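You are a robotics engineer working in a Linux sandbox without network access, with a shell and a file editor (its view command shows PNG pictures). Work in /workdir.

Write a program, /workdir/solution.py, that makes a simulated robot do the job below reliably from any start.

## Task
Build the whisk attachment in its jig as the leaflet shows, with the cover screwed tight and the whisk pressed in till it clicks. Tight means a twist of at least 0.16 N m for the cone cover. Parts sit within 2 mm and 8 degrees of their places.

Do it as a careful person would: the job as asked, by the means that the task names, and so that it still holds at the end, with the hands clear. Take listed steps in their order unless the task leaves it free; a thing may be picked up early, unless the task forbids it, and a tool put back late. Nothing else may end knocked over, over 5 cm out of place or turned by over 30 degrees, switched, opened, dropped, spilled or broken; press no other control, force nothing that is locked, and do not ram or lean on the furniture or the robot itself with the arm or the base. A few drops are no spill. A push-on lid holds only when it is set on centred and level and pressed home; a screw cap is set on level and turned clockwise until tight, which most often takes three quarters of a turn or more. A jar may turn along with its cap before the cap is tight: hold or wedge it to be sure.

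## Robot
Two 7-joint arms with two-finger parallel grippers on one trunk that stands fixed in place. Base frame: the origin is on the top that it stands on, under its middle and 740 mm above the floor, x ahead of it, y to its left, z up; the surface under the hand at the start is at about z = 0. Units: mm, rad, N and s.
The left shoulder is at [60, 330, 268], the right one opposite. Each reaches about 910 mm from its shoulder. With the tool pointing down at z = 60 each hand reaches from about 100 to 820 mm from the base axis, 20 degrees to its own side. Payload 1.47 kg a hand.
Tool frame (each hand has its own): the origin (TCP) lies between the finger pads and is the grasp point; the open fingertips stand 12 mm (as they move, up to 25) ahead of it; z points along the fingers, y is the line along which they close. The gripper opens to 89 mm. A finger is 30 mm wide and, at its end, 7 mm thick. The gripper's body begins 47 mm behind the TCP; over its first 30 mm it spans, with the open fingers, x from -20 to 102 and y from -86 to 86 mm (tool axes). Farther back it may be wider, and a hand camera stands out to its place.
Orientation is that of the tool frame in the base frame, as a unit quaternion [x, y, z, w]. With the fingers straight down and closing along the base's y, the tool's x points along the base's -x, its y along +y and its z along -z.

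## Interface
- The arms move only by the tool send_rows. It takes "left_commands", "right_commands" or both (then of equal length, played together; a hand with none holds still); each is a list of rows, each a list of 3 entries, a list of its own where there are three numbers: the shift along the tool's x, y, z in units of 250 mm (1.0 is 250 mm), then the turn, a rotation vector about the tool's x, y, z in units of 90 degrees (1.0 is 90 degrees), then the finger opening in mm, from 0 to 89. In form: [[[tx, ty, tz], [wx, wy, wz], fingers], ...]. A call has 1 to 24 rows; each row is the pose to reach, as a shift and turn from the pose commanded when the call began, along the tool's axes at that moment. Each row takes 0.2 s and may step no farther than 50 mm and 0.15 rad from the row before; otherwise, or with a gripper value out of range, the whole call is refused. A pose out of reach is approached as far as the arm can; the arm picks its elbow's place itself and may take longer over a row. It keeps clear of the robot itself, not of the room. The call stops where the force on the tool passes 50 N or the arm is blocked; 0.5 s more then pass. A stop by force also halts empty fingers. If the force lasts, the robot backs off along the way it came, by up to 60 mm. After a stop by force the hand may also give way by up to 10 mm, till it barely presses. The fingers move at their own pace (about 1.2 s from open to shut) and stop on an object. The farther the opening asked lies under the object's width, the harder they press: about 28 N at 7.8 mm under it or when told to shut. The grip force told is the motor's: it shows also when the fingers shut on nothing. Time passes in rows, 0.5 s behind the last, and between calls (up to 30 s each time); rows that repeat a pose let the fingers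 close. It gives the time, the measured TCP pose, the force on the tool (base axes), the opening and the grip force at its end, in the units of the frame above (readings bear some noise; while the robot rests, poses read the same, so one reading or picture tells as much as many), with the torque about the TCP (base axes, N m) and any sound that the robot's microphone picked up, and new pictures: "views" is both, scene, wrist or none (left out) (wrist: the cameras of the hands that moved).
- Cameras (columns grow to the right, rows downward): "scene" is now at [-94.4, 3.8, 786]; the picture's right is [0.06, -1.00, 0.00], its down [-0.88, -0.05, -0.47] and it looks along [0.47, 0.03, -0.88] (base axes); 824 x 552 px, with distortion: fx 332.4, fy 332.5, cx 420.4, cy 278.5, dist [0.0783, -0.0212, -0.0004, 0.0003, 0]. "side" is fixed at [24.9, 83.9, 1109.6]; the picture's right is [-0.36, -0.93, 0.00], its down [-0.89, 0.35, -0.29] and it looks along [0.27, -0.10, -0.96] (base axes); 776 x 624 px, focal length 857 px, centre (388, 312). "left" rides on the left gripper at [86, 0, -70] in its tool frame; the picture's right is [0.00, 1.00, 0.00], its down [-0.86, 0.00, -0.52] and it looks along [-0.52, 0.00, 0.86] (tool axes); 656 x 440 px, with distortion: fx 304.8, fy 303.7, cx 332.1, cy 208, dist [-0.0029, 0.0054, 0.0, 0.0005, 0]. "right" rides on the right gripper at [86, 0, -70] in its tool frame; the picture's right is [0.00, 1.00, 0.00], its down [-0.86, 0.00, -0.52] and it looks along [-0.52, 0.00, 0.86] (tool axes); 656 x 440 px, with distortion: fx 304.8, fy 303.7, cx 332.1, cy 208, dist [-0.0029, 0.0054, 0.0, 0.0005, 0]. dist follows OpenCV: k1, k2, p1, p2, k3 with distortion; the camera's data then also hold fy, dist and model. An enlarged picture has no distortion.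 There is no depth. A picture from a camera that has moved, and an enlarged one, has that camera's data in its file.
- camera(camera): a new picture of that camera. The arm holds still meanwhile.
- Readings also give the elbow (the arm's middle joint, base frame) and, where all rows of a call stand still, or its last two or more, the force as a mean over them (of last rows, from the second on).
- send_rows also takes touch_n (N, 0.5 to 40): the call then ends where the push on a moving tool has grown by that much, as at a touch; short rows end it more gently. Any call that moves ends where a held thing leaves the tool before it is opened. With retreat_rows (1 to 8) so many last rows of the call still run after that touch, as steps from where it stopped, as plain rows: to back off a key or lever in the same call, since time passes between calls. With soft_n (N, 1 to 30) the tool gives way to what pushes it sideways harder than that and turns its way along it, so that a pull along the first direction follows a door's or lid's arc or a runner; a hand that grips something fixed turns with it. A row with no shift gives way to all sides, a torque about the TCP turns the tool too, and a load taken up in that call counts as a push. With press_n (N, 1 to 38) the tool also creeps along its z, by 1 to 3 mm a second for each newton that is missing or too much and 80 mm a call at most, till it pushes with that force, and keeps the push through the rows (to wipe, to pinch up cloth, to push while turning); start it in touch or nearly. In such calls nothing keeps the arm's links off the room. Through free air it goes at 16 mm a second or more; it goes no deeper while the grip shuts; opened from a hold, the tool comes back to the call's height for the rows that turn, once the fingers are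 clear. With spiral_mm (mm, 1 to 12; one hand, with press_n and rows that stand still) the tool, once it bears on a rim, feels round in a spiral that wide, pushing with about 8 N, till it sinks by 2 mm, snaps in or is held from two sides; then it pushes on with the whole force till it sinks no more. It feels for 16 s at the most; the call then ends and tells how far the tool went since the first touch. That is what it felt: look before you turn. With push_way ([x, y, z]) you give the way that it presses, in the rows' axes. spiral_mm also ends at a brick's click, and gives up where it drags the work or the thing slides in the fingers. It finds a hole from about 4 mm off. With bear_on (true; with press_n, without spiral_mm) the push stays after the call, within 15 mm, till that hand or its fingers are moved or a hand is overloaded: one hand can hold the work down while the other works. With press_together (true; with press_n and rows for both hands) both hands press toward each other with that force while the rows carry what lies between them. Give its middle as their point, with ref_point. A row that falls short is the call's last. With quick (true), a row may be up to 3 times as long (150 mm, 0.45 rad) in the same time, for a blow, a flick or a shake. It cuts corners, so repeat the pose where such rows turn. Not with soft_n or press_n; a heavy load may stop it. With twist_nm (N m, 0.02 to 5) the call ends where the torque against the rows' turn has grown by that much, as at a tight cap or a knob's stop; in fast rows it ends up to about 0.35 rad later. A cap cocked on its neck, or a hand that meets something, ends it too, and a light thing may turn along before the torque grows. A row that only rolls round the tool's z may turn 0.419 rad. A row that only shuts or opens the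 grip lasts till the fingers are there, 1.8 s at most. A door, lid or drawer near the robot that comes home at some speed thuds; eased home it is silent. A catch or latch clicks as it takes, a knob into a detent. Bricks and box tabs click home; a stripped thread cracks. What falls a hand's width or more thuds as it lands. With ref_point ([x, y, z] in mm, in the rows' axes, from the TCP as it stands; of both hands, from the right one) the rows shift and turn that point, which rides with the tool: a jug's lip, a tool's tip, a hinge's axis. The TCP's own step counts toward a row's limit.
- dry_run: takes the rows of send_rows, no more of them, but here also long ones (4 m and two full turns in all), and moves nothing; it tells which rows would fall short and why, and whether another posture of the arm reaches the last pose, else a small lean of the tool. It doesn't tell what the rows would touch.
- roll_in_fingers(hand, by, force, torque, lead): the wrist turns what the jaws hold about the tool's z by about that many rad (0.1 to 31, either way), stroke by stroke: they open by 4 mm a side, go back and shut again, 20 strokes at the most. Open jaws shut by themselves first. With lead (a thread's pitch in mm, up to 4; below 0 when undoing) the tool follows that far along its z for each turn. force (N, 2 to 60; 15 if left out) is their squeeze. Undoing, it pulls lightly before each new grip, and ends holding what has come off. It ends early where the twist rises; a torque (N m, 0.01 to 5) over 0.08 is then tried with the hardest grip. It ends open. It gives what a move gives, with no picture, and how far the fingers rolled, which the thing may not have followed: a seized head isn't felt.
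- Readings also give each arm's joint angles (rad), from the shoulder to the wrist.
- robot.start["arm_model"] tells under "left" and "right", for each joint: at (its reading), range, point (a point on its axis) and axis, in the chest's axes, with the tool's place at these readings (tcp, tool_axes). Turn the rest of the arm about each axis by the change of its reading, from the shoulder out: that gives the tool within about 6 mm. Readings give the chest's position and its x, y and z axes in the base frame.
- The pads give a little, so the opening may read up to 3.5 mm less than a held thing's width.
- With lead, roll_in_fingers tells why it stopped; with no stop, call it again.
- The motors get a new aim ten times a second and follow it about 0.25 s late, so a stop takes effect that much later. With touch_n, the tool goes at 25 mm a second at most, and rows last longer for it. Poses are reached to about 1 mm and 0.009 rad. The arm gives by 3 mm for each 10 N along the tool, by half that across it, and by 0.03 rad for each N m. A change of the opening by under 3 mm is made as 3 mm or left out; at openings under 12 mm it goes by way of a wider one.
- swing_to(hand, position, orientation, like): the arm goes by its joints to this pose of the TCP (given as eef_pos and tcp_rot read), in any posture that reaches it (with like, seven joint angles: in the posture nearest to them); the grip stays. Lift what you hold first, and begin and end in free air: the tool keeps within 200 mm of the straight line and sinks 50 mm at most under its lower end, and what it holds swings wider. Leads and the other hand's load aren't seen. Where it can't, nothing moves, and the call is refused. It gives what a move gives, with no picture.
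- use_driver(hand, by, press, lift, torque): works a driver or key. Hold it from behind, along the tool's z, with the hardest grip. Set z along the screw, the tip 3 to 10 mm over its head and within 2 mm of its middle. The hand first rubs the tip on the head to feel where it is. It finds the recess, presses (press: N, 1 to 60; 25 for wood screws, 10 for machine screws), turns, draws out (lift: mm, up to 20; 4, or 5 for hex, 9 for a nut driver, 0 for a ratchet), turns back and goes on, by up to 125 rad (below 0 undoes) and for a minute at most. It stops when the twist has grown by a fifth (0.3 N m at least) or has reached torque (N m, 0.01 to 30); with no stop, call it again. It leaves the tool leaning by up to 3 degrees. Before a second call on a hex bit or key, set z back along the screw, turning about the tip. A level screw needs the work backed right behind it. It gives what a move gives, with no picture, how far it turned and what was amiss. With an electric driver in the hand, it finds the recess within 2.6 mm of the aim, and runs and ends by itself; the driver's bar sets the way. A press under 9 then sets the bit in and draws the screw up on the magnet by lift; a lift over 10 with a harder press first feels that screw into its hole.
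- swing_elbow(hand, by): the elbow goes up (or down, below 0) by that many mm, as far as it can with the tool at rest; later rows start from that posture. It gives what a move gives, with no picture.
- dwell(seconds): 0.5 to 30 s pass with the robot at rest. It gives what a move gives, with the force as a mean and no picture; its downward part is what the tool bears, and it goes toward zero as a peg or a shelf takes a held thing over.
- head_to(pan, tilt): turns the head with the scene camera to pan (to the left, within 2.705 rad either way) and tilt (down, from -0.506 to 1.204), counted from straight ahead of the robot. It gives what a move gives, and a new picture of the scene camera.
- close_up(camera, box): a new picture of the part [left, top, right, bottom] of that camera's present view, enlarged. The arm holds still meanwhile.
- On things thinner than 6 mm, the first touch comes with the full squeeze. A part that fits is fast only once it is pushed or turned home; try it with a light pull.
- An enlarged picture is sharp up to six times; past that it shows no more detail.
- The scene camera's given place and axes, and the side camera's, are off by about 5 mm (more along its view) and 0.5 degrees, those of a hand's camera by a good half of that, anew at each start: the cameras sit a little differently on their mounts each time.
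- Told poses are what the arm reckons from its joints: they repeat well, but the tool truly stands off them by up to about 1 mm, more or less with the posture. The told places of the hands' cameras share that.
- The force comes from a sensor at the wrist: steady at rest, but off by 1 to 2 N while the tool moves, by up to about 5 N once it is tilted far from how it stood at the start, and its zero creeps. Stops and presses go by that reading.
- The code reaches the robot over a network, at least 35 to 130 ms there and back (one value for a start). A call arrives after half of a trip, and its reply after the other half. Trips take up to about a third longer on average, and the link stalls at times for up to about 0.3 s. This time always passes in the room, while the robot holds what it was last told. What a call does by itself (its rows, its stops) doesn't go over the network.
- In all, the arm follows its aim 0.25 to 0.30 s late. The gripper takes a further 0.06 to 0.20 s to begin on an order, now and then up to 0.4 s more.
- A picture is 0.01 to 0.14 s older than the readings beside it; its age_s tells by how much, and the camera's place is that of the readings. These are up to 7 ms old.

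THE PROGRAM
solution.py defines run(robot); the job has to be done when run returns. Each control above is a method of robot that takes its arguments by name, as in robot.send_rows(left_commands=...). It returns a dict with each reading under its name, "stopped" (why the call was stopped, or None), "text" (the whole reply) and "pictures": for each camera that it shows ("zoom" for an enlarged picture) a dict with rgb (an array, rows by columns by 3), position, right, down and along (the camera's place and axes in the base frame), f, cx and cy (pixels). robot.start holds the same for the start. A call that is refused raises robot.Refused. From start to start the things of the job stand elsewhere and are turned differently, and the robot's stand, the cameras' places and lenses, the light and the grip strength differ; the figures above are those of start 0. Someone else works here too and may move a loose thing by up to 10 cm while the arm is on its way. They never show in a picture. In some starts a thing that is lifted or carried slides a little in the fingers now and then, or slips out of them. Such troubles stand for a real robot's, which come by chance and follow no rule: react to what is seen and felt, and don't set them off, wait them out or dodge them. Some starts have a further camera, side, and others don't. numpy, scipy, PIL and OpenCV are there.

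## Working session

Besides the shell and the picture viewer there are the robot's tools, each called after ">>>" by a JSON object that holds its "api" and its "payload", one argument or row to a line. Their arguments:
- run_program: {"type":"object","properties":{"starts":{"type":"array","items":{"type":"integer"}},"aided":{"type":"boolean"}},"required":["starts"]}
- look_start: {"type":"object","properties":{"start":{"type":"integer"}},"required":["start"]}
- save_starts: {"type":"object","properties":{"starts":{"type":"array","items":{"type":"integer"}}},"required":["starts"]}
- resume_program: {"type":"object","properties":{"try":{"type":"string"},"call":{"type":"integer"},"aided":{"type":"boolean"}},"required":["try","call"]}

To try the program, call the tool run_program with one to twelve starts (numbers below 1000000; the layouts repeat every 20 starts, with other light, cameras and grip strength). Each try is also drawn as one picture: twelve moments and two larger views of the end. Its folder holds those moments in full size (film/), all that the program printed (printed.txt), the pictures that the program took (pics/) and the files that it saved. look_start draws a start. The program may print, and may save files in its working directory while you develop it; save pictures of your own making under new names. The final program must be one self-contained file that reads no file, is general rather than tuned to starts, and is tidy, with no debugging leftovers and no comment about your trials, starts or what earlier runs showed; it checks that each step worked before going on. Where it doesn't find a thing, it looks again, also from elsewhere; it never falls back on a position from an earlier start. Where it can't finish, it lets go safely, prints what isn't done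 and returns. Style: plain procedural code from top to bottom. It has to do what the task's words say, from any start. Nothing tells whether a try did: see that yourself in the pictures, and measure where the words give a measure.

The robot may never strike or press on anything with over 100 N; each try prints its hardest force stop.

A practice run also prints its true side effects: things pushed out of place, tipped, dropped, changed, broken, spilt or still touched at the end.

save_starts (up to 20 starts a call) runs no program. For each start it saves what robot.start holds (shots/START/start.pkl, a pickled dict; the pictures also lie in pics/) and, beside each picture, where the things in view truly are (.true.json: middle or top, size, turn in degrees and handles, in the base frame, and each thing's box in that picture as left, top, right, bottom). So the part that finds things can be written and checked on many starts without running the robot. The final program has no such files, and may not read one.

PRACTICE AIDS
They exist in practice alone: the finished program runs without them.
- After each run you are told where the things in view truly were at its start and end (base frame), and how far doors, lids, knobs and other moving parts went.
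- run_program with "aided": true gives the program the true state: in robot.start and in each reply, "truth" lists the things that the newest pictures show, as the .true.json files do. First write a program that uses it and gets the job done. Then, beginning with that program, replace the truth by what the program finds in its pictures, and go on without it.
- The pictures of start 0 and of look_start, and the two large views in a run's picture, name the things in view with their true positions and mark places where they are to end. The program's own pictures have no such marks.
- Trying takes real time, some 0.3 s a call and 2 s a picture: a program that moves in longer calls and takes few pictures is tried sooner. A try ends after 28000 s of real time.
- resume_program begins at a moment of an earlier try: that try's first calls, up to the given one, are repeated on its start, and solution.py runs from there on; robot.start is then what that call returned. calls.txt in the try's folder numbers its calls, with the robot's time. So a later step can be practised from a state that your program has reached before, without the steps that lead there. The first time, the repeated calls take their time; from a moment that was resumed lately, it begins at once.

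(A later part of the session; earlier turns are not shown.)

```bash
cd /workdir && cat dev/src/50_find.py && cat dev/src/60_steps.py
```

```text
# ---------------------------------------------------------------- finding things

MAP_CORNER = np.array([-40.0, -700.0])


def scene_view(robot, pan):
    """One large picture of the bench, joined from enlarged pictures of the head's camera."""
    whole = robot.head_to(pan=pan, tilt=1.09)["pictures"]["scene"]
    axes = np.stack([whole["right"], whole["down"], whole["along"]], 1)
    lens = np.array([[1400, 0, 1100], [0, 1400, 500], [0, 0, 1.0]])
    canvas = np.zeros((1000, 2200, 3), np.uint8)
    for middle in [(x, y) for x in (0, -0.54, 0.54) for y in (-0.178, 0.178)]:
        corners = [whole["cx"], whole["cy"]] + whole["f"] * (middle + np.outer([-1, 1], [0.29, 0.195]))
        tile = robot.close_up(camera="scene", box=corners.ravel().tolist())["pictures"]["zoom"]
        rays = np.linalg.inv([[tile["f"], 0, tile["cx"] - 0.5], [0, tile["f"], tile["cy"] - 0.5], [0, 0, 1]])
        warp = lens @ axes.T @ np.stack([tile["right"], tile["down"], tile["along"]], 1) @ rays
        piece = cv2.warpPerspective(tile["rgb"], warp, canvas.shape[1::-1], borderMode=cv2.BORDER_REPLICATE)
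        inside = cv2.warpPerspective(np.ones(tile["rgb"].shape[:2], np.uint8), warp, canvas.shape[1::-1]) > 0
        shared = inside & (canvas.min(2) > 30) & (canvas.max(2) < 170)
        gain = np.median(canvas[shared] / (piece[shared] + 0.1), 0) if shared.sum() > 500 else 1
        fresh = inside & (canvas.max(2) == 0)
        canvas[fresh] = np.clip(piece[fresh] * gain, 1, 255)
    return make_view(dict(whole, rgb=canvas, f=1400, fy=1400, cx=1100.5, cy=500.5))


def bench_map(view):
    """The picture laid flat on the bench, a millimetre to the pixel, as the log of each colour over the bench's.
    Rows count x and columns y from MAP_CORNER; what the picture doesn't show is black."""
    x, y = np.mgrid[:840, :1400] + MAP_CORNER[:, None, None]
    pixels = project(view, np.dstack([x, y, np.full(x.shape, 3.0)]))
    shown = within(view, pixels)
    flat = np.log(sample(cv2.blur(view["rgb"], (2, 2)), pixels + 0.5).astype(np.float32) + 6)
    view["bench"] = np.median(flat[shown & (x > 80) & (x < 560) & (np.abs(y) < 420)], 0)
    return (flat - view["bench"]) * shown[..., None]


def best_rectangle(mask, depth, width, turns):
    """The level pose at which a rectangle is most filled by the mask while the band round it is most empty."""
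    small, found = cv2.resize(mask, None, fx=0.25, fy=0.25, interpolation=cv2.INTER_AREA), []
    x, y = 4.0 * np.mgrid[-70:71, -70:71]
    for turn in turns:
        beyond = np.maximum(np.abs(x * np.cos(turn) + y * np.sin(turn)) - depth / 2,
                            np.abs(y * np.cos(turn) - x * np.sin(turn)) - width / 2)
        inner, band = beyond < 0, (beyond >= 0) & (beyond < 20)
        scores = cv2.filter2D(small, -1, inner / inner.sum() - band / band.sum(), borderType=cv2.BORDER_CONSTANT)
        _, score, _, (column, row) = cv2.minMaxLoc(scores)
        found.append((score, (np.r_[MAP_CORNER + 4 * np.array([row, column]) + 1.5, 0], spin(turn))))
    return max(found, key=lambda best: best[0])


def whiteness(flat):
    return np.clip((flat.mean(2) - 0.22) / 0.15, 0, 1) * (np.ptp(flat, axis=2) < 0.3)


def map_cells(points):
    return np.int32(np.round(np.asarray(points)[:, :2] - MAP_CORNER))[:, ::-1]


def cover_up(mask, view, pose, depth, width, height):
    """Blanks the place in the map that a box standing at the pose takes up."""
    corners = np.array([(x * depth / 2, y * width / 2, z) for x in (-1, 1) for y in (-1, 1) for z in (0, height)])
    corners = on_plane(view, project(view, corners @ pose[1].T + np.r_[pose[0][:2], 0]), 3)
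    cv2.fillConvexPoly(mask, cv2.convexHull(map_cells(corners)), 0)


def find_jig(view, flat):
    blue = np.clip((flat[..., 2] - flat[..., 0] - 0.4) / 0.2, 0, 1)
    near_blue = cv2.dilate(cv2.blur(blue, (9, 9)), np.ones((91, 91)))
    _, pose = best_rectangle(np.maximum(whiteness(flat), blue) * near_blue, 99, 125, np.radians(np.r_[-87:91:3]))
    tries = [match(view, "jig", (pose[0] + [-3, 0, PLATE_TOP], pose[1] @ spin(turn)), 12)
             for turn in np.linspace(-0.07, 0.07, 7)]
    pose, share = fit(view, "jig", max(tries, key=lambda found: found[0])[1])
    if share < 0.4:
        raise Trouble("the jig isn't in sight")
    return pose


def find_furniture(view, flat):
    """The discs that stand for the whisk holder and the leaflet, and the part of the map that may show parts."""
    white, free, blocks = whiteness(flat), np.ones(flat.shape[:2], np.uint8), [np.zeros((0, 4))]
    cover_up(free, view, state["jig"], 101, 129, PLATE_TOP)
    cover_up(free, view, state["jig"], 62, 62, stack_top())
    score, holder = best_rectangle(white * free, 68, 132, np.radians(np.r_[-87:91:3]))
    if score > 0.6:
        holder = (on_plane(view, project(view, holder[0]), 6) * [1, 1, 0], holder[1])
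        blocks.append(slab(holder, 64, 134, 17))
        cover_up(free, view, holder, 68, 138, 16)
    solid = cv2.morphologyEx(np.uint8(white * free > 0.5), cv2.MORPH_CLOSE, np.ones((7, 7)))
    outlines, _ = cv2.findContours(solid, cv2.RETR_EXTERNAL, cv2.CHAIN_APPROX_SIMPLE)
    cv2.drawContours(solid, outlines, -1, 1, -1)
    solid = cv2.morphologyEx(solid, cv2.MORPH_OPEN, cv2.getStructuringElement(cv2.MORPH_ELLIPSE, (31, 31)))
    for outline in cv2.findContours(solid, cv2.RETR_EXTERNAL, cv2.CHAIN_APPROX_SIMPLE)[0]:
        if cv2.contourArea(outline) > 20000:
            cv2.drawContours(free, [outline], -1, 0, -1)
            cv2.drawContours(free, [outline], -1, 0, 9)
            if outline[:, 0, 1].max() + MAP_CORNER[0] > 500:
                blocks.append(leaflet_discs(view, outline))
    free[:int(108 - MAP_CORNER[0]), int(-36 - MAP_CORNER[1]):int(36 - MAP_CORNER[1])] = 0
    return np.vstack(blocks), free


def leaflet_discs(view, outline):
    """The leaflet leans back from its foot: the side of its outline that faces the camera most."""
    corners = cv2.approxPolyDP(cv2.convexHull(outline), 12, True)[:, 0, ::-1] + MAP_CORNER
    sides = [(a, b, (view["eye"][:2] - (a + b) / 2)) for a, b in zip(corners, np.roll(corners, 1, 0))]
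    a, b, _ = max(sides, key=lambda side: np.cross(np.r_[side[1] - side[0], 0], np.r_[side[2], 0])[2])
    turn = spin(bearing_of(b - a) - TURN / 4)
    spots = np.array([(x, y, 0) for x in range(7, 200, 12) for y in np.linspace(-212, 212, 36)])
    return np.c_[(spots @ turn.T)[:, :2] + (a + b) / 2, np.full(len(spots), 9), np.minimum(2 * spots[:, 0] + 10, 270)]


def blots(flat, free):
    """(middle, half its extent) of each patch of the map that stands out from the bench."""
    ground = np.uint8(np.clip(cv2.resize(flat, None, fx=0.25, fy=0.25) * free[::4, ::4, None] * 100 + 128, 0, 255))
    ground = cv2.resize(cv2.medianBlur(ground, 31), flat.shape[1::-1]) / 100 - 1.28
    odd = flat - ground
    odd = np.maximum(np.abs(odd.mean(2)) / 0.27, np.ptp(odd, axis=2) / 0.25) * free > 1
    odd = cv2.morphologyEx(np.uint8(odd), cv2.MORPH_CLOSE, cv2.getStructuringElement(cv2.MORPH_ELLIPSE, (9, 9)))
    found = []
    for outline in cv2.findContours(odd, cv2.RETR_EXTERNAL, cv2.CHAIN_APPROX_SIMPLE)[0]:
        middle, half = cv2.minEnclosingCircle(outline)
        middle = MAP_CORNER + middle[::-1]
        if cv2.contourArea(outline) > 40 and half < 130 and middle[0] > 15:
            found.append((np.r_[middle, 3], half))
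    return found


def colour_of(view, name, pose):
    """Brightness, redness and blueness against the bench of what stands out most where the thing would be."""
    points = seen_edges(view, name, pose)[:, :3] @ pose[1].T + pose[0]
    if len(points) < 3:
        return np.zeros(3)
    hull = cv2.convexHull(np.int32(np.round(project(view, points))))
    left, top, width, height = cv2.boundingRect(hull)
    inside = cv2.fillConvexPoly(np.zeros((height, width), np.uint8), hull - [left, top], 1) > 0
    shades = np.log(view["rgb"][top:top + height, left:left + width][inside] + 6.0) - view["bench"]
    shades = np.stack([shades.mean(1), shades[:, 0] - shades[:, 1], shades[:, 2] - shades[:, 1]], 1)
    return np.r_[np.percentile(shades[:, 0], 75), shades[:, 1:].mean(0)]


def calibrate(robot, hand, jig):
    """Looks at the jig from several sides to learn how the hand's camera sits and where this hand has the jig."""
    arm = state[hand]
    views, poses = [], []
    first = azimuth(hand, jig[0]) + SIDE[hand] * np.radians(25)
    for turn, back, height in ((0, 10, 170), (0, 30, 105), (1.1, 30, 105), (2.2, 30, 105)):
        yaw = first + SIDE[hand] * turn
        travel(robot, hand, np.r_[jig[0] + spin(yaw) @ [back, 0, height], yaw, 0], OPEN, rest=3)
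        views.append(hand_view(robot, hand, jig[0], 78))
        pose, share = locate(views[-1], "jig", jig, 25 if not poses else 10, any_turn=False, rise=5)
        pose, share = fit(views[-1], "jig", pose, rise=5, lean=0.01, reach=4)
        if share < 0.4:
            raise Trouble("the jig isn't where it was seen")
        poses.append(pose)
        jig = (np.r_[pose[0][:2], PLATE_TOP], spin(heading(pose[1])))
    start = unknown = np.r_[np.zeros(6), jig[0][:2], heading(jig[1])]
    marks = []
    for view, pose in zip(views, poses):
        edges = seen_edges(view, "jig", pose)
        marks.append((view, edges[:, :3]) + snap(view, edges, pose, 2))

    def misses(trial):
        return np.concatenate([
            weight * ((project(remounted(view, trial[:6]), points @ spin(trial[8]).T + [*trial[6:8], PLATE_TOP])
                       - found) * normals).sum(1) for view, points, found, normals, weight in marks])

    for soft in (8, 4, 2, 1, 1):
        unknown = solve(misses, start, [3, 3, 3, 0.003, 0.003, 0.003, 20, 20, 0.2], unknown, soft)
    arm["mount"] = arm["mount"] + unknown[:6]
    arm["jig"] = (np.r_[unknown[6:8], PLATE_TOP], spin(unknown[8]))


def begin(robot):
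    state.clear()
    state.update(readings=robot.start, jig=None, loose=[], fitted=[])
    for hand in SIDE:
        picture = robot.start["pictures"][hand]
        state[hand] = dict(yaw=0.0, opening=OPEN, mount=np.zeros(6), jig=None, held=None,
                           size=np.array(picture["rgb"].shape[1::-1], float),
                           lens=dict(focal=np.full(2, picture["f"]), centre=np.array([picture["cx"], picture["cy"]])))



# ---------------------------------------------------------------- taking things and putting them down


def held_pose(hand):
    """Where the held part is now."""
    (position, axes), (offset, rotation) = measured_frame(hand), state[hand]["held"]["pose"]
    return position + axes @ offset, axes @ rotation


def note_held(hand, name, pose):
    position, axes = measured_frame(hand)
    state[hand]["held"] = dict(name=name, pose=((pose[0] - position) @ axes, axes.T @ pose[1]))


def carrying(hand, position, yaw, lean):
    """The hand's pose that brings the middle of the held part's underside to position."""
    pose = np.array([0, 0, 0, yaw, lean])
    return np.r_[position - tool_axes(pose) @ state[hand]["held"]["pose"][0], yaw, lean]


def upright_lean(hand):
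    """The lean at which the held part stands upright."""
    axis = state[hand]["held"]["pose"][1][:, 2]
    return np.arctan2(axis[0], -axis[2])


def grasp_pose(thing, yaw, lean):
    """Where the hand takes the thing: a standing one on its axis, a lying one with the camera at its top end."""
    part, pose = PARTS[thing["name"]], np.array([0, 0, 0, yaw, lean])
    tip = tip_reach(part["width"])
    if lying(thing["pose"]):
        point, aside = along(thing["pose"], part["hold"]) - [0, 0, 8], 0.0
    else:
        point, aside = along(thing["pose"], part["hold"]), np.clip(-30 * lean, -13, 10)
    pose[:3] = point - tool_axes(pose) @ [aside, 0, tip]
    return raised(pose, max(0, 1.6 - hand_points(pose, part["width"])[:, 2].min()))


def grasp_choices(thing):
    """(cost, clearance, hand, pose, opening) for the ways to take the thing, the best first."""
    part, blocks, choices = PARTS[thing["name"]], obstacles(but=thing), []
    spot = along(thing["pose"], part["hold"])
    blocks = blocks[gaps(spot[None], blocks)[0] < 260]
    for hand in SIDE:
        if lying(thing["pose"]):
            yaws = wrist_yaws(hand, spot, bearing_of(-thing["pose"][1][:, 2]), TURN)
        else:
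            yaws = wrist_yaws(hand, spot, 0, TURN / 20)
        for lean, price in ((0, 0), (-0.2, 60), (-0.4, 65), (0.4, 70), (0.7, 80)):
            for yaw in yaws:
                pose = grasp_pose(thing, yaw, lean)
                room = arm_room(hand, pose)
                if room < 0:
                    continue
                for opening, squeeze in ((part["width"] + 14, 0), (part["width"] + 7, 10)):
                    gap = min(clearance(hand_points(pose, width), blocks) for width in (opening, part["width"]))
                    cost = (price + squeeze + 4 * max(0, 10 - gap) + 500 * (gap < 1.5) + max(0, 40 - room)
                            + 4 * abs(yaw - easy_yaw(hand, state["jig"][0]))
                            + np.linalg.norm(spot[:2] - SHOULDER[hand]) / 10)
                    choices.append((cost, gap, hand, pose, opening))
    return sorted(choices, key=lambda choice: choice[0])


def easy_yaw(hand, point):
    return azimuth(hand, point) + SIDE[hand] * np.radians(75)


def choose_grasp(robot, thing):
    refused = []
    for _, gap, hand, pose, opening in grasp_choices(thing):
        if any(other == hand and np.abs(tried - pose)[3:].max() < 0.15 for other, tried in refused):
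            continue
        if in_reach(robot, hand, pose, opening):
            return gap, hand, pose, opening
        refused.append((hand, pose))
        if len(refused) > 40:
            break
    raise Trouble(f"no hand reaches the {thing['name']}")


def part_view(robot, hand, name, pose, margin):
    """A picture from the hand of the place where a part should be, with the other parts that may hide it."""
    part = PARTS[name]
    span = min(part["height"], 90)
    view = hand_view(robot, hand, along(pose, span / 2), part["radius"] + 0.3 * span + margin)
    view["solids"] = [(thing["name"], thing["pose"]) for thing in state["fitted"] if thing["pose"] is not pose
                      and np.linalg.norm(thing["pose"][0][:2] - pose[0][:2]) < 80]
    return view


def take(robot, thing, hand, pose, opening):
    """Looks at the thing from close by and grips it."""
    name, part = thing["name"], PARTS[thing["name"]]
    top = discs(name, thing["pose"])[:, 3].max()
    travel(robot, hand, raised(pose, top + 24 - hand_points(pose, opening)[:, 2].min()), opening)
    view = part_view(robot, hand, name, thing["pose"], 14)
    found, share = locate(view, name, thing["pose"], 12)
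    if lying(found):
        tries = [match(view, name, nudged(found, np.array([0, 0, 0, 0, 0, a]), 28), 4) for a in np.linspace(-.2, .2, 9)]
        found, share = fit(view, name, max(tries, key=lambda t: t[0])[1], 1, 0.01, 1)
    if share < 0.3:
        raise Trouble(f"the {name} isn't where it was seen")
    yaw = pose[3] + (wrap(bearing_of(-found[1][:, 2]) - pose[3]) if lying(found) else 0)
    thing["pose"] = found
    pose = grasp_pose(thing, yaw, pose[4])
    if clearance(hand_points(pose, opening), obstacles(but=thing)) < 0:
        raise Trouble(f"no room for the fingers at the {name}")
    near = raised(pose, min(top, pose[2] + 10) + 5 - hand_points(pose, opening)[:, 2].min())
    stopped = move(robot, hand, [near], step=20) or move(robot, hand, [pose], step=5, touch_n=4)
    if stopped and here(hand)[2] > pose[2] + 1.5:
        raise Trouble(f"the fingers met something on the way to the {name}")
    send(robot, hand, still(part.get("grip", SHUT)))
    if not part["width"] - 4 < reading(hand, "width") < 2 * part["radius"] + 2:
        let_go(robot, hand)
        raise Trouble(f"the fingers didn't shut on the {name}")
    position, axes = measured_frame(hand)
    centring = axes[:, 1] * ((position - along(found, part["hold"])) @ axes[:, 1])
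    note_held(hand, name, (found[0] + centring, found[1]))
    state["loose"] = [other for other in state["loose"] if other is not thing]


def let_go(robot, hand):
    """Opens the fingers a little and lifts them off."""
    send(robot, hand, still(min(reading(hand, "width") + 4.5, OPEN)))
    state[hand]["held"] = None
    move(robot, hand, [raised(here(hand), 8)], step=8)
    send(robot, hand, still(min(reading(hand, "width") + 5, OPEN), 1))


def check_held(robot, hand):
    """Measures how the part sits in the fingers."""
    name, guess = state[hand]["held"]["name"], held_pose(hand)
    view = part_view(robot, hand, name, guess, 6)
    view["solids"] = []
    across, soft = measured_frame(hand)[1][:, 1], "grip" in PARTS[name]
    squash = np.eye(3) - soft * (1 - (reading(hand, "width") + 0.35) / PARTS[name]["width"]) * np.outer(across, across)
    pose, share = locate(view, name, (guess[0], squash @ guess[1]), 4, any_turn=PARTS[name]["folds"] > 3,
                         rise=0.6 if soft else 2, lean=0.03)
    if share < 0.45:
        raise Trouble(f"the {name} has shifted in the fingers")
    u, _, v = np.linalg.svd(np.linalg.inv(squash) @ pose[1])
    note_held(hand, name, (pose[0], u @ v))
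    if name == "whisk":
        offset, rotation = state[hand]["held"]["pose"]
        axis = rotation[:, 2] * [1, 0, 1]
        state[hand]["held"]["pose"] = (offset * [1, 0, 1], Rotation.align_vectors([axis], [rotation[:, 2]])[0].as_matrix() @ rotation)


# ---------------------------------------------------------------- fitting the parts


def last_fitted(name):
    return [thing for thing in state["fitted"] if thing["name"] == name][-1]


def measure_fitted(robot, hand, things):
    """Measures anew, in one picture, where these fitted parts are."""
    name, pose = things[0]["name"], things[0]["pose"]
    view = hand_view(robot, hand, np.r_[state["jig"][0][:2], along(pose, PARTS[name]["height"] * 0.7)[2]], 34)
    for thing in things:
        view["solids"] = [(other["name"], other["pose"]) for other in state["fitted"] if other is not thing]
        view["solids"].append((state[hand]["held"]["name"], held_pose(hand)))
        guess = (np.r_[thing["pose"][0][:2], PARTS[thing["name"]]["seat"]], spin(heading(thing["pose"][1])))
        pose, share = locate(view, thing["name"], guess, 3, rise=1.5)
        if share < 0.35:
            raise Trouble(f"the fitted {thing['name']} isn't in its place")
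        thing["pose"] = pose


def mates(name):
    """The fitted parts that a part's place is told from."""
    names = {"bush": ["cup"], "sun pinion": ["bush"], "carrier": ["bush"], "planet": ["sun pinion", "carrier"],
             "ring gear": ["planet"], "spindle": ["planet"]}.get(name, ["spindle"])
    return [thing for thing in state["fitted"] if thing["name"] in names]


def mean_angle(angles, folds):
    return np.angle(np.exp(1j * folds * np.array(angles)).sum()) / folds


def place_of(hand, name):
    """Where the part goes: the middle of its underside, and the heading it needs (None, if any will do)."""
    jig, seat = state[hand]["jig"], PARTS[name]["seat"]
    if name == "cup":
        return np.r_[jig[0][:2], seat], heading(jig[1]) + TURN / 4
    poses = [thing["pose"] for thing in mates(name)]
    if name == "planet":
        sun, carrier = poses
        taken = [thing["pose"][0][:2] for thing in state["fitted"] if thing["name"] == "planet"]
        pins = [(carrier[0] + carrier[1] @ spot)[:2] for spot in PIN_SPOTS]
        pin = min((pin for pin in pins if all(np.linalg.norm(pin - spot) > 8 for spot in taken)),
                  key=lambda pin: abs(wrap(bearing_of(pin - carrier[0][:2]) - heading(jig[1]) - 1)))
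        return np.r_[pin, seat], 2 * bearing_of(pin - sun[0][:2]) - heading(sun[1]) + TURN / 24
    middle = np.mean([along(pose, PARTS[thing["name"]]["height"]) for pose, thing in zip(poses, mates(name))], 0)
    angles = [bearing_of(pose[0] - middle) for pose in poses]
    turn = None
    if name == "ring gear":
        turn = mean_angle([angle + (heading(pose[1]) - angle) / 3 for angle, pose in zip(angles, poses)], 36)
    if name == "spindle":
        turn = mean_angle(angles, 3)
    return np.r_[middle[:2], seat], turn


def fitting_yaw(hand, name, spot, turn, near):
    """The hand's yaw for fitting the held part, as near as can be to the given one."""
    if turn is None:
        return near
    now = heading(tool_axes([0, 0, 0, 0, upright_lean(hand)]) @ state[hand]["held"]["pose"][1])
    yaws = wrist_yaws(hand, spot, turn - now, TURN / PARTS[name]["folds"])
    if name == "planet":
        askew = np.abs(wrap(yaws - bearing_of(spot - last_fitted("carrier")["pose"][0]), TURN / 2))
        yaws = yaws[np.abs(askew - np.radians(50)) <= np.radians(15.1)]
    return yaws[np.abs(yaws - near).argmin()]


def stack_top():
    return max([PLATE_TOP + 8] + [discs(thing["name"], thing["pose"])[:, 3].max() for thing in state["fitted"]])


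def line_up(robot, hand):
    """Brings the held part beside its place, measures both, and takes it over the place.
    Gives the hand's pose with the part seated, and the pose from which it looked."""
    name = state[hand]["held"]["name"]
    spot, turn = place_of(hand, name)
    yaw = easy_yaw(hand, spot) if name != "cover" else azimuth(hand, spot) + np.radians(168 * SIDE[hand] + 145)
    yaw = fitting_yaw(hand, name, spot, turn, yaw)
    back = spin(yaw) @ [max(35, PARTS[name]["radius"] + 16), 0, 0]
    look = carrying(hand, np.r_[spot[:2], stack_top() + 12] + back, yaw, 0)
    travel(robot, hand, look)
    check_held(robot, hand)
    if name != "cup":
        measure_fitted(robot, hand, mates(name))
    spot, turn = place_of(hand, name)
    lean = upright_lean(hand) if abs(upright_lean(hand)) > 0.06 else 0
    seated = carrying(hand, spot, fitting_yaw(hand, name, spot, turn, yaw), lean)
    over = raised(seated, stack_top() + 4 - spot[2])
    stopped = move(robot, hand, [raised(over, 8), over], step=20, rest=2)
    if stopped:
        raise Trouble(stopped)
    return seated, look


def lower(robot, hand, seated):
    """Lowers the held part into its place, feeling for the way in where it catches."""
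    part = PARTS[state[hand]["held"]["name"]]
    goal = raised(seated, part.get("release", part["seat"] - 1.5) - part["seat"])
    depth = raised(seated, part.get("release", part["seat"]) - part["seat"])[2] + 1.8
    move(robot, hand, [goal], step=3, touch_n=7)
    if here(hand)[2] > depth:
        send(robot, hand, still(state[hand]['opening'], 4), press_n=8, spiral_mm=2)
        if here(hand)[2] > depth:
            move(robot, hand, [np.r_[here(hand)[:2], goal[2:]]], step=3, touch_n=7)
    if here(hand)[2] > depth:
        raise Trouble(f"the {state[hand]['held']['name']} doesn't go in")


def confirm(robot, hand, name, pose, look):
    """Looks whether the part that was let go sits in its place."""
    top = max(stack_top(), pose[0][2] + PARTS[name]["height"])
    above = np.r_[here(hand)[:2], max(look[2], top + 37), here(hand)[3], 0]
    move(robot, hand, [raised(here(hand), above[2] - here(hand)[2]), np.r_[look[:2], above[2:]]], step=25, rest=2)
    found, share = locate(part_view(robot, hand, name, pose, 4), name, pose, 3, rise=3, lean=0.03)
    if share < 0.45 or abs(found[0][2] - pose[0][2] - 0.6) > 2.2 or tilt(found[1]) > 0.11:
        raise Trouble(f"the {name} doesn't sit in its place")
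    state["fitted"].append(dict(name=name, pose=found))
```

```bash
cd /workdir && for f in dev/x3.py dev/x5.py dev/x6.py dev/sv.py /tmp/t3.py dev/build.py dev/debug.py dev/lg.sh dev/truth.py dev/mock.py dev/replay.py; do echo "=== $f"; cat $f; done
```

```text
=== dev/x3.py

NAMES = {'gearbox cup': 'cup', 'wide bush': 'bush', 'sun pinion': 'sun pinion', 'planet carrier': 'carrier', 'planet gear': 'planet', 'ring gear': 'ring gear', 'output spindle': 'spindle', 'spacer': 'spacer', 'spindle bearing': 'bearing', 'cone cover': 'cover', 'splash seal': 'seal', 'balloon whisk': 'whisk'}
def survey(robot):
    T = robot.camera(camera='scene')['truth']
    if state['jig'] is None:
        h = [t for t in robot.start['truth'] if t['name'] == 'whisk holder'][0]; R = spin(np.radians(h['yaw'] + 90))
        state['jig'] = (np.r_[(h['centre'] + R @ [-70, 200, 0])[:2], 8], R)
        state['furniture'] = slab((np.array(h['centre']), R), 60, 130, 16)
    state['loose'] = []
    for t in T:
        if t['name'] in NAMES and (np.linalg.norm((t['centre'] - state['jig'][0])[:2]) > 25 or t['name'] == 'balloon whisk'):
            n = NAMES[t['name']]; R = spin(np.radians(t['yaw'])) @ Rotation.from_rotvec([0, np.radians(t['tilt']), 0]).as_matrix()
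            if t['tilt'] < 5: R = np.eye(3)
            elif n != 'whisk': L('lying', t)
            state['loose'].append(dict(name=n, pose=(t['centre'] - R[:, 2]*PARTS[n]['height']/2, R)))
def run(robot):
    begin(robot)
    for hand in SIDE: park(robot, hand)
    survey(robot)
    for hand in SIDE:
        calibrate(robot, hand, state['jig']); L('mount', state[hand]['mount']*[1,1,1,1e3,1e3,1e3], P_(state[hand]['jig'])); park(robot, hand)
    resumed(robot)
def resumed(robot):
    state['readings'] = robot.dwell(seconds=0.5)
    tries = 0
    while tries < 3:
        name = ORDER[len(state['fitted'])]; mark(name)
        if name == 'seal': return
        try:
            survey(robot)
            thing = [t for t in state['loose'] if t['name'] == name][0]
            if lying(thing['pose']): return
            gap, hand, pose, opening = choose_grasp(robot, thing)
            take(robot, thing, hand, pose, opening)
            seated, look = line_up(robot, hand)
            L('over err', (here(hand) - seated)*[1,1,1,57,57])
            if name == 'cover':
                move(robot, hand, [seated], step=3, touch_n=5); L('underside', P_(held_pose(hand))); state['hand'] = hand; mark('cover on'); return
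            lower(robot, hand, seated); L('underside', P_(held_pose(hand)))
            pose = held_pose(hand); pose = (np.r_[pose[0][:2], PARTS[name]['seat']], spin(heading(pose[1])))
            let_go(robot, hand)
            confirm(robot, hand, name, pose, look)
            park(robot, hand); tries = 0
        except Trouble as e:
            L('TROUBLE', e); tries += 1
            if state[hand]['held'] and reading(hand, 'width') > 5 and 'left the tool' not in str(e): return
            if 'sit in' in str(e): return
            state[hand]['held'] = None
            park(robot, hand)
=== dev/x5.py
def run(robot): pass
def resumed(robot):
    state['readings'] = robot.dwell(seconds=0.5); hand = state['hand']
    thing = [t for t in state['loose'] if t['name'] == 'seal'][0]
    gap, hand, pose, opening = choose_grasp(robot, thing)
    take(robot, thing, hand, pose, opening); L('grip', reading(hand, 'grasp_force'))
    seated, look = line_up(robot, hand)
    move(robot, hand, [raised(seated, -1.5)], step=3, touch_n=3); L('underside', P_(held_pose(hand)))
    pose = held_pose(hand); pose = (np.r_[pose[0][:2], PARTS['seal']['seat']], spin(heading(pose[1])))
    let_go(robot, hand)
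    try: confirm(robot, hand, 'seal', pose, look)
    except Trouble as e:
        L(e)
        top = np.r_[pose[0][:2], 84 + tip_reach(13.5), here(hand)[3], 0]
        move(robot, hand, [raised(top, 14)], 13.5, rest=3)
        for n in (2, 3, 5, 10):
            move(robot, hand, [raised(top, -3)], step=1, touch_n=n); L('top', here(hand)[2] - tip_reach(13.5))
        move(robot, hand, [raised(top, 10)], 13.5); send(robot, hand, still(35))
        confirm(robot, hand, 'seal', pose, look)
    park(robot, hand)
    for h in SIDE:
        state['readings'] = robot.swing_to(hand=h, position=here(h)[:3].tolist(), orientation=Rotation.from_matrix(tool_axes(here(h))).as_quat().tolist(), like=[-0.45, -0.62, 0, 2.33, 0, 1.43, -2.29])
    thing = [t for t in state['loose'] if t['name'] == 'whisk'][0]
    R = spin(np.radians(146)) @ Rotation.from_rotvec([0, np.radians(83), 0]).as_matrix(); thing['pose'] = (np.array([265, -365, 15]) - R[:, 2]*79.5, R)
    mark('before whisk')
    gap, hand, pose, opening = choose_grasp(robot, thing)
    take(robot, thing, hand, pose, opening)
    state['hand'] = hand; mark('whisk held')
    spot = last_fitted('spindle')['pose'][0]
    yaw = azimuth(hand, spot) + SIDE[hand]*np.radians(122)
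    stage = np.r_[spot[:2], 70, yaw, 0] + np.r_[spin(yaw) @ [190, 0, 0], 0, 0]
    travel(robot, hand, stage)
    check_held(robot, hand); L('lean', np.degrees(upright_lean(hand)))
    look = carrying(hand, np.r_[spot[:2], stack_top() + 10] + spin(yaw) @ [45, 55, 0], yaw, upright_lean(hand))
    travel(robot, hand, look)
    mark('look')
    check_held(robot, hand); L('lean', np.degrees(upright_lean(hand)))
    measure_fitted(robot, hand, [last_fitted('seal'), last_fitted('cover'), last_fitted('spindle')])
    spot = last_fitted('seal')['pose'][0]
    seated = carrying(hand, np.r_[spot[:2], 77.5], yaw, upright_lean(hand))
    move(robot, hand, [raised(seated, 21), raised(seated, 14)], step=20, rest=2)
    mark('over')
    robot.close_up(camera=hand, box=[228, 140, 428, 340])
    move(robot, hand, [seated], step=2, touch_n=4); L('underside', P_(held_pose(hand)))
    way = (np.array([0, 0, -1.0]) @ measured_frame(hand)[1]).tolist()
    send(robot, hand, still(SHUT, 4), press_n=25, spiral_mm=3, push_way=way); L('underside', P_(held_pose(hand)))
    robot.camera(camera=hand)
    state['readings'] = robot.dwell(seconds=0.5)
    move(robot, hand, [raised(here(hand), 6)], step=1, touch_n=4); L('underside', P_(held_pose(hand)))
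=== dev/x6.py
def run(robot):
    begin(robot)
    for hand in SIDE: park(robot, hand)
    v = scene_view(robot, 0)
    pickle.dump({k: w for k, w in v.items() if k != 'image'}, open('scene.pkl', 'wb'))
=== dev/sv.py
import pickle,glob,re,sys,time,os
sys.path.insert(0,'/workdir/dev'); from truth import truth
exec(''.join(open(f).read() for f in sorted(glob.glob('/workdir/dev/src/*.py'))))
NAMES = {'gearbox cup': 'cup', 'wide bush': 'bush', 'sun pinion': 'sun pinion', 'planet carrier': 'carrier', 'planet gear': 'planet', 'ring gear': 'ring gear', 'output spindle': 'spindle', 'spacer': 'spacer', 'spindle bearing': 'bearing', 'cone cover': 'cover', 'splash seal': 'seal', 'balloon whisk': 'whisk'}
def loadv(f):
    v=pickle.load(open(f,'rb')); v.pop('fields',None); v['image']=cv2.GaussianBlur(16*np.sqrt(v['rgb'].astype(np.float32)+4),(0,0),1.0); return v
def scenes(pat='026*'):
    for f in sorted(glob.glob(f'/workdir/runs/{pat}/scene.pkl')):
        yield int(re.search(r'start(\d+)',f).group(1)),loadv(f)
=== /tmp/t3.py
import sys; sys.path.insert(0,'/workdir/dev'); from sv import *
import collections
out=[]; C=collections.defaultdict(list)
for S,v in scenes('026*'):
    t0=time.time(); m=bench_map(v); T={t['name']:t for t in truth(S%20)}
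    state.update(fitted=[],loose=[]); state['jig']=find_jig(v,m); F,free=find_furniture(v,m); B=blots(m,free)
    lf=T['leaflet']; R=spin(np.radians(lf['yaw']+90)); l=(np.c_[F[F[:,3]!=17][:,:2],np.zeros((F[:,3]!=17).sum())]-lf['centre'])@R
    print(S,'jig',state['jig'][0].round(),round(np.degrees(heading(state['jig'][1])),1),'holder',(F[F[:,3]==17][:,:2].mean(0)-T['whisk holder']['centre'][:2]).round(),'leaf',l.min(0)[:2].round(),l.max(0)[:2].round(),len(B),round(time.time()-t0,1))
    im=np.uint8(np.clip(np.exp(m)*110,0,255))[:,:,::-1]*(1+free[...,None])//2 if 0 else np.uint8(np.clip(np.exp(m)*110,0,255)*(1+free[...,None])/2)[:,:,::-1].copy()
    for c,h in B: cv2.circle(im,tuple(map_cells([c])[0].tolist()),int(h+3),(0,255,255),2)
    out.append(cv2.resize(im[::-1,::-1][100:,100:-100],None,fx=.45,fy=.45,interpolation=cv2.INTER_AREA))
    for t in truth(S%20):
        if t['name'] in NAMES and t['name']!='balloon whisk':
            n=NAMES[t['name']]; g=(np.r_[t['centre'][:2],0.],spin(np.radians(t['yaw'])))
            s,p=match(v,n,g,14); C[n].append(np.r_[s,colour_of(v,n,p),np.linalg.norm(p[0]-g[0])])
for n,c in C.items(): c=np.array(c); print(n,c.mean(0).round(2),c.std(0).round(2),c.min(0).round(2),c.max(0).round(2))
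while len(out)%3: out.append(out[0]*0)
cv2.imwrite('/workdir/tmp/m.jpg',np.vstack([np.hstack(out[k:k+3]) for k in range(0,len(out),3)]))
=== dev/build.py
import sys,glob,base64
# build.py [extra.py ...] [--resume run call] [--final]
a=sys.argv[1:]
src=''.join(open(f).read() for f in sorted(glob.glob('/workdir/dev/src/*.py')))
if '--final' in a:
    open('/workdir/solution.py','w').write(src.rstrip()+'\n'); sys.exit()
res='None'
if '--resume' in a:
    i=a.index('--resume'); run,call=a[i+1],int(a[i+2]); del a[i:i+3]
    res=repr((call,base64.b64encode(open(glob.glob(f'/workdir/runs/{run}*')[0]+f'/state_{call}.pkl','rb').read()).decode()))
open('/workdir/solution.py','w').write(src+''.join(open(f).read() for f in a)+f'\nRESUME = {res}\n'+open('/workdir/dev/debug.py').read())
=== dev/debug.py

# ======== dev wrapper
import pickle, time, base64
_log = open('log.txt', 'w', buffering=1); _n = [0]; _rec = []
def L(*a):
    print(f'[{_n[0]}]', *[np.round(x, 2).tolist() if isinstance(x, (np.ndarray, float)) else x for x in a], file=_log)
def P_(pose): return ' '.join(f'{v:.1f}' for v in pose[0]) + f" y{np.degrees(bearing_of(pose[1][:, 2]) if lying(pose) else heading(pose[1])):.1f} t{np.degrees(tilt(pose[1])):.1f}"
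class _Rob:
    def __init__(s, r): s._r = r; s.start = r.start; s.Refused = r.Refused
    def __getattr__(s, k):
        def f(**kw):
            _n[0] += 1
            r = getattr(s._r, k)(**kw)
            if k == 'dry_run': L('dry', r['text'][:260].replace('hand would fall short','').replace('no clear posture reaches the last pose from here','NP'))
            elif k not in ('close_up', 'camera'):
                h = kw.get('hand') or ('left' if 'left_commands' in kw else 'right')
                extra = [l for l in r['text'].split('\n') if not l.startswith(('time_s', 'left_', 'right_', 'chest', 'head pan')) and 'joints allow' not in l]
                extra = ' | '.join(extra).replace("the force on the tool changed by as much as was asked; the commanded pose now lies on the row's line, as far along as the tool got", 'TOUCH')
                m = measured_pose_of(r, h)
                L(k[:4], h[0], r['time_s'], *r[h + '_eef_pos'], m, 'F', *r[h + '_wrist_force'], 'T', r[h + '_wrist_torque'][2], 'q', *[round(x, 1) for x in r[h + '_joint angles']], 'w', r[h + '_width'], ' '.join(f'{a[:5]}={b}' for a, b in kw.items() if isinstance(b, (int, float))), extra)
                if 'truth' in r and r['truth']: s.truth = r['truth']
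            elif 'truth' in r: s.truth = r['truth']
            return r
        return f
def measured_pose_of(r, h):
    a = Rotation.from_quat(r[h + '_tcp_rot']).as_matrix()
    return f"y{np.degrees(np.arctan2(-a[0,1],a[1,1])):.1f} l{np.degrees(np.arctan2(a[2,0],-a[2,2])):.1f}"
_make_view = make_view
def make_view(picture, position=None):
    v = _make_view(picture, position); v['call'] = _n[0]; return v
_fit = fit; _k = [0]
def fit(view, name, pose, *a, **k):
    out, share = _fit(view, name, pose, *a, **k)
    if view.get('quiet'): return out, share
    _k[0] += 1
    L('  fit', _k[0], name, P_(out), 's', float(share))
    im = view['rgb'][:, :, ::-1].copy()
    e = seen_edges(view, name, out)
    if len(e):
        for u, v in project(view, e[:, :3] @ out[1].T + out[0]): cv2.circle(im, (int(u * 8), int(v * 8)), 6, (0, 255, 0), -1, cv2.LINE_AA, 3)
    cv2.putText(im, f'{_k[0]} c{_n[0]} {name} {share:.2f}', (100, 20), 0, 0.6, (0, 255, 255), 2)
    cv2.imwrite(f'fit{_k[0]:03d}.jpg', im)
    _rec.append(dict(k=_k[0], name=name, pose=pose, out=out, share=share, a=a, kw=k, view={q: view[q] for q in ('eye', 'axes', 'focal', 'centre', 'call')}))
    return out, share
def mark(tag):
    L('MARK', tag)
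    pickle.dump({k: ({q: w for q, w in v.items() if q != 'pictures'} if k == 'readings' else v) for k, v in state.items()}, open(f'state_{_n[0]}.pkl', 'wb'))
_run = run
def run(robot):
    r = _Rob(robot)
    try:
        if RESUME:
            state.update(pickle.loads(base64.b64decode(RESUME[1]))); _n[0] = RESUME[0]
            resumed(r)
        else:
            _run(r)
    finally:
        pickle.dump(_rec, open('fits.pkl', 'wb'))
=== dev/lg.sh
#!/bin/bash
# lg.sh RUN [from-call] [to-call] : compact log; ALL=1 shows plain moves too
f=$(ls -d /workdir/runs/$1*)/log.txt
awk -v a=${2:-0} -v b=${3:-9999} '{n=substr($1,2)+0; if(n>=a&&n<=b) print}' $f | if [ -n "$ALL" ]; then cat; else grep -v "fit .* jig" | grep -v -E "^\[[0-9]+\] send .* w [0-9.]+ *$" | grep -v -E "touch=4 *$"; fi | cut -c1-${W:-230}
=== dev/truth.py
import json,glob
def truth(s):
    d={}
    for f in sorted(glob.glob(f'/workdir/shots/{s}/pics/*.true.json')):
        for t in json.load(open(f))['things']:
            d[(t['name'],tuple(t['centre']))]=t
    return sorted(d.values(),key=lambda t:t['name'])
if __name__=='__main__':
    for s in range(20):
        T=truth(s)
        print('==',s,len(T),'; '.join(f"{t['name'].split()[0][:4]}{t['name'].split()[-1][:4]} {int(t['centre'][0])},{int(t['centre'][1])},{int(t['centre'][2])}"+(f" y{int(t['yaw'])}" if t['name'] in('leaflet','balloon whisk','whisk holder') else '')+(f" T{t['tilt']}" if t['tilt'] else '') for t in T))
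    import collections
    print(collections.Counter((t['name'],tuple(t['size'])) for s in range(20) for t in truth(s)))
=== dev/mock.py
# kinematic mock: perfect moves, blank pictures, fits return their guess. usage: mock.py START
import sys,os,pickle,numpy as np,json
from scipy.spatial.transform import Rotation as Ro
sys.path.insert(0,'/workdir/dev'); from truth import truth
S=int(sys.argv[1]); os.makedirs('/workdir/tmp/mock',exist_ok=True); os.chdir('/workdir/tmp/mock')
g={'__name__':'sol'}; exec(compile(open('/workdir/solution.py').read(),'/workdir/solution.py','exec'),g)
class R:
    class Refused(Exception): pass
    def __init__(s):
        s.start=pickle.load(open(f'/workdir/shots/{S}/start.pkl','rb')); s.start['truth']=truth(S); s.r=dict(s.start); s.r['text']=''
    def rep(s,dt=0.1): s.r['time_s']=round(s.r['time_s']+dt,1); return dict(s.r)
    def send_rows(s,**k):
        h='left' if 'left_commands' in k else 'right'; rows=k[h+'_commands']; assert 1<=len(rows)<=24
        p,q=np.zeros(3),Ro.identity()
        for t,w,f in rows:
            t=np.array(t)*250; w=Ro.from_rotvec(np.array(w)*np.pi/2); d=(q.inv()*w).as_rotvec()
            assert np.linalg.norm(t-p)<=50,('step',t-p); assert np.linalg.norm(d)<=0.15 or (np.linalg.norm(d[:2])<1e-6 and abs(d[2])<=.419),('turn',d); assert 0<=f<=89; p,q=t,w
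        A=Ro.from_quat(s.r[h+'_tcp_rot']); s.r[h+'_eef_pos']=np.round(s.r[h+'_eef_pos']+A.apply(p),1).tolist(); s.r[h+'_tcp_rot']=(A*q).as_quat().tolist()
        if f>0: s.r[h+'_width']=round(f,1)
        elif g['state'][h]['opening']>0: s.r[h+'_width']=round(g['PARTS'][g['_last'][0]]['width'],1)
        return s.rep(len(rows)*.2+.5)
    def swing_to(s,hand,position,orientation,like): s.r[hand+'_joint angles']=like; s.r[hand+'_eef_pos']=position; s.r[hand+'_tcp_rot']=orientation; return s.rep(2)
    def dry_run(s,**k): return dict(text='ok')
    def close_up(s,camera,box): return dict(s.rep(),pictures=dict(zoom=dict(s.start['pictures'][camera],rgb=np.zeros((44,66,3),np.uint8))))
    def __getattr__(s,k): return lambda **kw: s.rep()
g['_last']=['cover']
def same(view,name,pose,*a,**k):
    g['_last'][0]=name
    if name!='jig': g['seen_edges'](view,name,pose)
    return pose,1.0
g['locate']=g['fit']=same
def cal(robot,hand,jig): g['state'][hand]['jig']=jig
g['calibrate']=cal
if os.path.exists('/workdir/dev/mock_extra.py'): exec(open('/workdir/dev/mock_extra.py').read())
g['run'](R())
=== dev/replay.py
import pickle,glob,cv2,numpy as np
from scipy.optimize import least_squares
src=''.join(open(f).read() for f in sorted(glob.glob('/workdir/dev/src/*.py'))); exec(src)
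def load(run,k):
    r=[r for r in pickle.load(open(glob.glob(f'/workdir/runs/{run}*')[0]+'/fits.pkl','rb')) if r['k']==k][0]
    ref=cv2.imread(glob.glob(f'/workdir/runs/{run}*')[0]+f'/fit{k:03d}.jpg').astype(float)
    ims=[cv2.imread(f) for f in glob.glob(f'/workdir/runs/{run}*/pics/*.png')]
    im=min((i for i in ims if i.shape==ref.shape),key=lambda i:np.abs(i-ref).mean())
    A=r['view']['axes']
    v=make_view(dict(rgb=im[:,:,::-1],right=A[:,0],down=A[:,1],along=A[:,2],position=r['view']['eye'],f=1,cx=0,cy=0)); v.update(r['view'])
    return v,r
if __name__=='__main__':
    v1,_=load('022',5); v2,r2=load('023',5)
    # rectified picture on the plane through the axis facing the camera
    out=[]
    for v in (v1,v2):
        R=spin(np.radians(138)) @ Rotation.from_rotvec([0,np.radians(83),0]).as_matrix(); p=np.array([265,-365,15.3])-R[:,2]*79.5
        n=np.cross(R[:,2],v['eye']-(p+80*R[:,2])); n/=np.linalg.norm(n)
        a,b=np.meshgrid(np.arange(-10,170,1/8),np.arange(-32,32,1/8))
        im=sample(v['rgb'],project(v,p+a[...,None]*R[:,2]+b[...,None]*n))[:,:,::-1].copy()
        for z in range(0,170,10): cv2.line(im,((z+10)*8,0),((z+10)*8,512),(0,200,0),1); cv2.putText(im,str(z),((z+10)*8,12),0,.45,(0,255,255),1)
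        for r in range(-30,31,10): cv2.line(im,(0,(r+32)*8),(1440,(r+32)*8),(0,200,0),1)
        out.append(im)
    cv2.imwrite('/workdir/tmp/m.jpg',np.vstack(out))
```

```bash
cd /workdir && export OMP_NUM_THREADS=1 && python dev/build.py dev/x5.py --resume 019 269 && python -c "import ast;ast.parse(open('solution.py').read())" && ls runs/024_start18 && dev/lg.sh 024 | tail -20
```

```text
calls.txt
film
film.png
fit001.jpg
fit002.jpg
fit003.jpg
fit004.jpg
fit005.jpg
fit006.jpg
fits.pkl
log.txt
pics
printed.txt
solution.py
state_288.pkl
[270] dwel r 410.6 329.8 -460.0 321.1 y-74.7 l0.0 F -0.6 0.4 0.3 T 0.01 q 0.8 -1.0 -0.7 2.3 -0.6 1.7 -1.6 w 88.8 secon=0.5 
[272]   fit 1 seal 282.4 60.7 -0.2 y0.0 t0.0 s 0.82
[275] grip 1.2
[277]   fit 2 seal 411.0 17.9 97.4 y-6.2 t0.9 s 0.8
[278]   fit 3 spindle 379.8 -0.1 47.7 y99.1 t0.0 s 0.91
[280] send l 425.8 380.5 -0.2 107.6 y29.2 l-0.5 F -0.9 0.3 0.7 T 0.0 q 2.6 -1.1 -1.6 2.1 -1.1 1.3 -1.1 w 18.9 touch=3 stopped in row 6 (left hand): TOUCH
[280] underside 380.1 -0.4 79.0 y-6.7 t0.7
[285]   fit 4 seal 380.3 -0.2 76.0 y-6.7 t0.1 s 0.89
[287] swin l 437.5 329.8 460.3 318.9 y74.7 l0.3 F -0.6 -0.2 0.2 T 0.01 q -0.5 -0.6 0.0 2.3 0.0 1.4 -2.3 w 88.8  
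[288] swin r 439.6 329.7 -459.9 320.3 y-74.9 l0.0 F -0.3 -0.2 0.5 T 0.01 q -0.4 -0.6 -0.0 2.3 -0.0 1.4 -2.3 w 88.8  
[288] MARK before whisk
[289] dry every row is in reach
[291]   fit 5 whisk 324.1 -400.4 5.3 y147.0 t83.0 s 0.51
[291]   fit 6 whisk 323.6 -400.9 5.6 y138.2 t83.2 s 0.37
[293] send r 446.2 301.2 -381.0 38.5 y-41.8 l0.2 F -0.3 0.1 0.4 T 0.0 q -0.2 -0.3 -0.0 3.0 -0.0 0.4 -2.6 w 27.6 touch=4 stopped in row 8 (right hand): TOUCH
```

>>> {"api": "resume_program", "payload": {
  "try": "019_start18",
  "call": 269,
  "aided": true
}}

```text
start 18: the program ran to its end; ended at 482 s after 37 calls; force stops 0; side effects: wg whisk is still touched; picture: runs/027_start18/film.png
truly, at the start (base frame, mm): gearbox cup middle [436.0, 118.0, 12.0], turned -160.0 degrees; wide bush middle [340.0, -185.0, 4.0], turned 43.0 degrees; sun pinion middle [456.0, -92.0, 15.0], turned -46.0 degrees; planet carrier middle [346.0, 117.0, 11.0], turned 64.0 degrees; planet gear middle [201.0, 77.0, 5.0], turned -55.0 degrees; planet gear middle [265.0, 22.0, 5.0], turned 112.0 degrees; planet gear middle [376.0, -123.0, 5.0], turned 91.0 degrees; ring gear middle [320.0, 397.0, 9.0], turned 143.0 degrees; output spindle middle [276.0, -100.0, 20.0], turned 86.0 degrees; spacer middle [230.0, -47.0, 4.0], turned -106.0 degrees; spindle bearing middle [490.0, -10.0, 4.0], turned -85.0 degrees; cone cover middle [298.0, 235.0, 26.0], turned -150.0 degrees; splash seal middle [282.0, 61.0, 4.0], turned 25.0 degrees; balloon whisk middle [265.0, -365.0, 15.0], turned -106.0 degrees; whisk holder middle [450.0, -200.0, 8.0], turned -90.0 degrees; leaflet middle [628.0, 17.0, 133.0], turned -89.0 degrees
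truly, at the end (base frame, mm): gearbox cup middle [381.0, 0.0, 21.0], turned -89.0 degrees; output spindle middle [383.0, 0.0, 68.0], turned 60.0 degrees; spindle bearing middle [383.0, 0.0, 67.0], turned -73.0 degrees; cone cover middle [382.0, 0.0, 51.0], turned 89.0 degrees; splash seal middle [383.0, 0.0, 81.0], turned 11.0 degrees; balloon whisk middle [384.0, -2.0, 158.0], turned -99.0 degrees; whisk holder middle [450.0, -200.0, 8.0], turned -90.0 degrees; leaflet middle [628.0, 17.0, 133.0], turned -89.0 degrees
```

```bash
cd /workdir && ALL=1 W=330 dev/lg.sh 027 289; ls runs/027_start18/pics runs/027_start18
```

```text
[289] dry every row is in reach
[290] send r 443.8 305.4 -392.4 96.1 y-33.7 l0.1 F -0.5 0.0 0.5 T 0.0 q -0.2 -0.6 -0.1 3.0 -0.0 0.7 -2.8 w 27.6  
[291]   fit 5 whisk 328.7 -406.6 5.3 y146.5 t83.0 s 0.62
[291]   fit 6 whisk 328.9 -406.7 4.9 y146.5 t83.1 s 0.65
[292] send r 445.0 304.4 -389.9 66.2 y-33.8 l-0.1 F -0.6 -0.1 0.3 T 0.01 q -0.2 -0.4 -0.1 3.0 -0.0 0.6 -2.8 w 27.6  
[293] send r 447.2 304.5 -390.4 27.3 y-33.5 l0.0 F -0.5 -0.2 0.8 T 0.01 q -0.2 -0.2 -0.1 3.0 -0.0 0.4 -2.8 w 27.6 touch=4 
[294] send r 448.8 304.3 -390.3 27.2 y-33.5 l0.0 F -0.3 0.1 0.4 T 0.01 q -0.2 -0.2 -0.1 3.0 -0.0 0.4 -2.8 w 14.0  
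[294] MARK whisk held
[295] send r 452.2 425.7 -184.8 69.0 y-76.1 l-0.2 F -0.6 -0.3 0.4 T 0.01 q 0.1 0.0 0.3 2.5 -0.0 0.6 -1.4 w 14.0  
[296]   fit 7 whisk 433.7 -214.4 45.9 y104.0 t83.7 s 0.73
[296] lean 83.48
[297] send r 456.1 448.9 -49.6 131.3 y-76.3 l83.8 F -0.1 0.2 -0.3 T 0.01 q -0.3 0.6 0.5 2.2 1.3 1.3 -2.6 w 14.0  
[297] MARK look
[298]   fit 8 whisk 444.2 -29.9 97.9 y173.2 t0.7 s 0.64
[298] lean 83.16
[299]   fit 9 seal 380.0 0.2 76.0 y-6.9 t0.0 s 0.8
[299]   fit 10 cover 380.0 -0.4 24.2 y0.0 t0.0 s 0.92
[299]   fit 11 spindle 380.8 -0.2 47.4 y-116.9 t0.0 s 0.95
[300] send r 459.0 384.6 -19.2 125.2 y-75.9 l82.7 F 0.2 -0.2 0.0 T 0.05 q -0.3 0.5 0.5 2.4 1.4 1.3 -2.7 w 14.0  
[300] MARK over
[302] send r 461.2 384.6 -18.9 111.3 y-75.9 l83.1 F -0.3 0.2 0.1 T 0.0 q -0.3 0.5 0.5 2.3 1.4 1.2 -2.8 w 14.0 touch=4 
[302] underside 379.9 0.3 77.7 y173.6 t0.3
[303] send r 478.6 385.8 -16.8 108.5 y-75.9 l83.8 F -3.5 0.3 9.0 T 0.11 q -0.3 0.5 0.5 2.3 1.4 1.2 -2.8 w 14.0 press=25 spira=3 the right tool went since the first touch: [1.2, 1.7, 0.0]
[303] underside 380.7 2.8 75.1 y173.6 t0.7
[305] dwel r 479.8 385.9 -16.8 108.6 y-75.9 l83.8 F -3.6 0.5 8.9 T 0.11 q -0.3 0.5 0.5 2.3 1.4 1.2 -2.8 w 14.0 secon=0.5 
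[306] send r 481.5 387.4 -18.2 112.2 y-77.0 l83.4 F -0.5 0.4 -0.3 T 0.05 q -0.3 0.5 0.5 2.4 1.4 1.2 -2.8 w 14.0 touch=4 
[306] underside 383.1 1.3 78.7 y172.4 t0.4
runs/027_start18:
calls.txt
film
film.png
fit001.jpg
fit002.jpg
fit003.jpg
fit004.jpg
fit005.jpg
fit006.jpg
fit007.jpg
fit008.jpg
fit009.jpg
fit010.jpg
fit011.jpg
fits.pkl
log.txt
pics
printed.txt
solution.py
state_288.pkl
state_294.pkl
state_297.pkl
state_300.pkl

runs/027_start18/pics:
314_zoom.json
314_zoom.png
317_zoom.json
317_zoom.png
322_zoom.json
322_zoom.png
323_zoom.json
323_zoom.png
330_zoom.json
330_zoom.png
337_zoom.json
337_zoom.png
342_zoom.json
342_zoom.png
344_zoom.json
344_zoom.png
345_zoom.json
345_zoom.png
348_zoom.json
348_zoom.png
351_right.json
351_right.png
```

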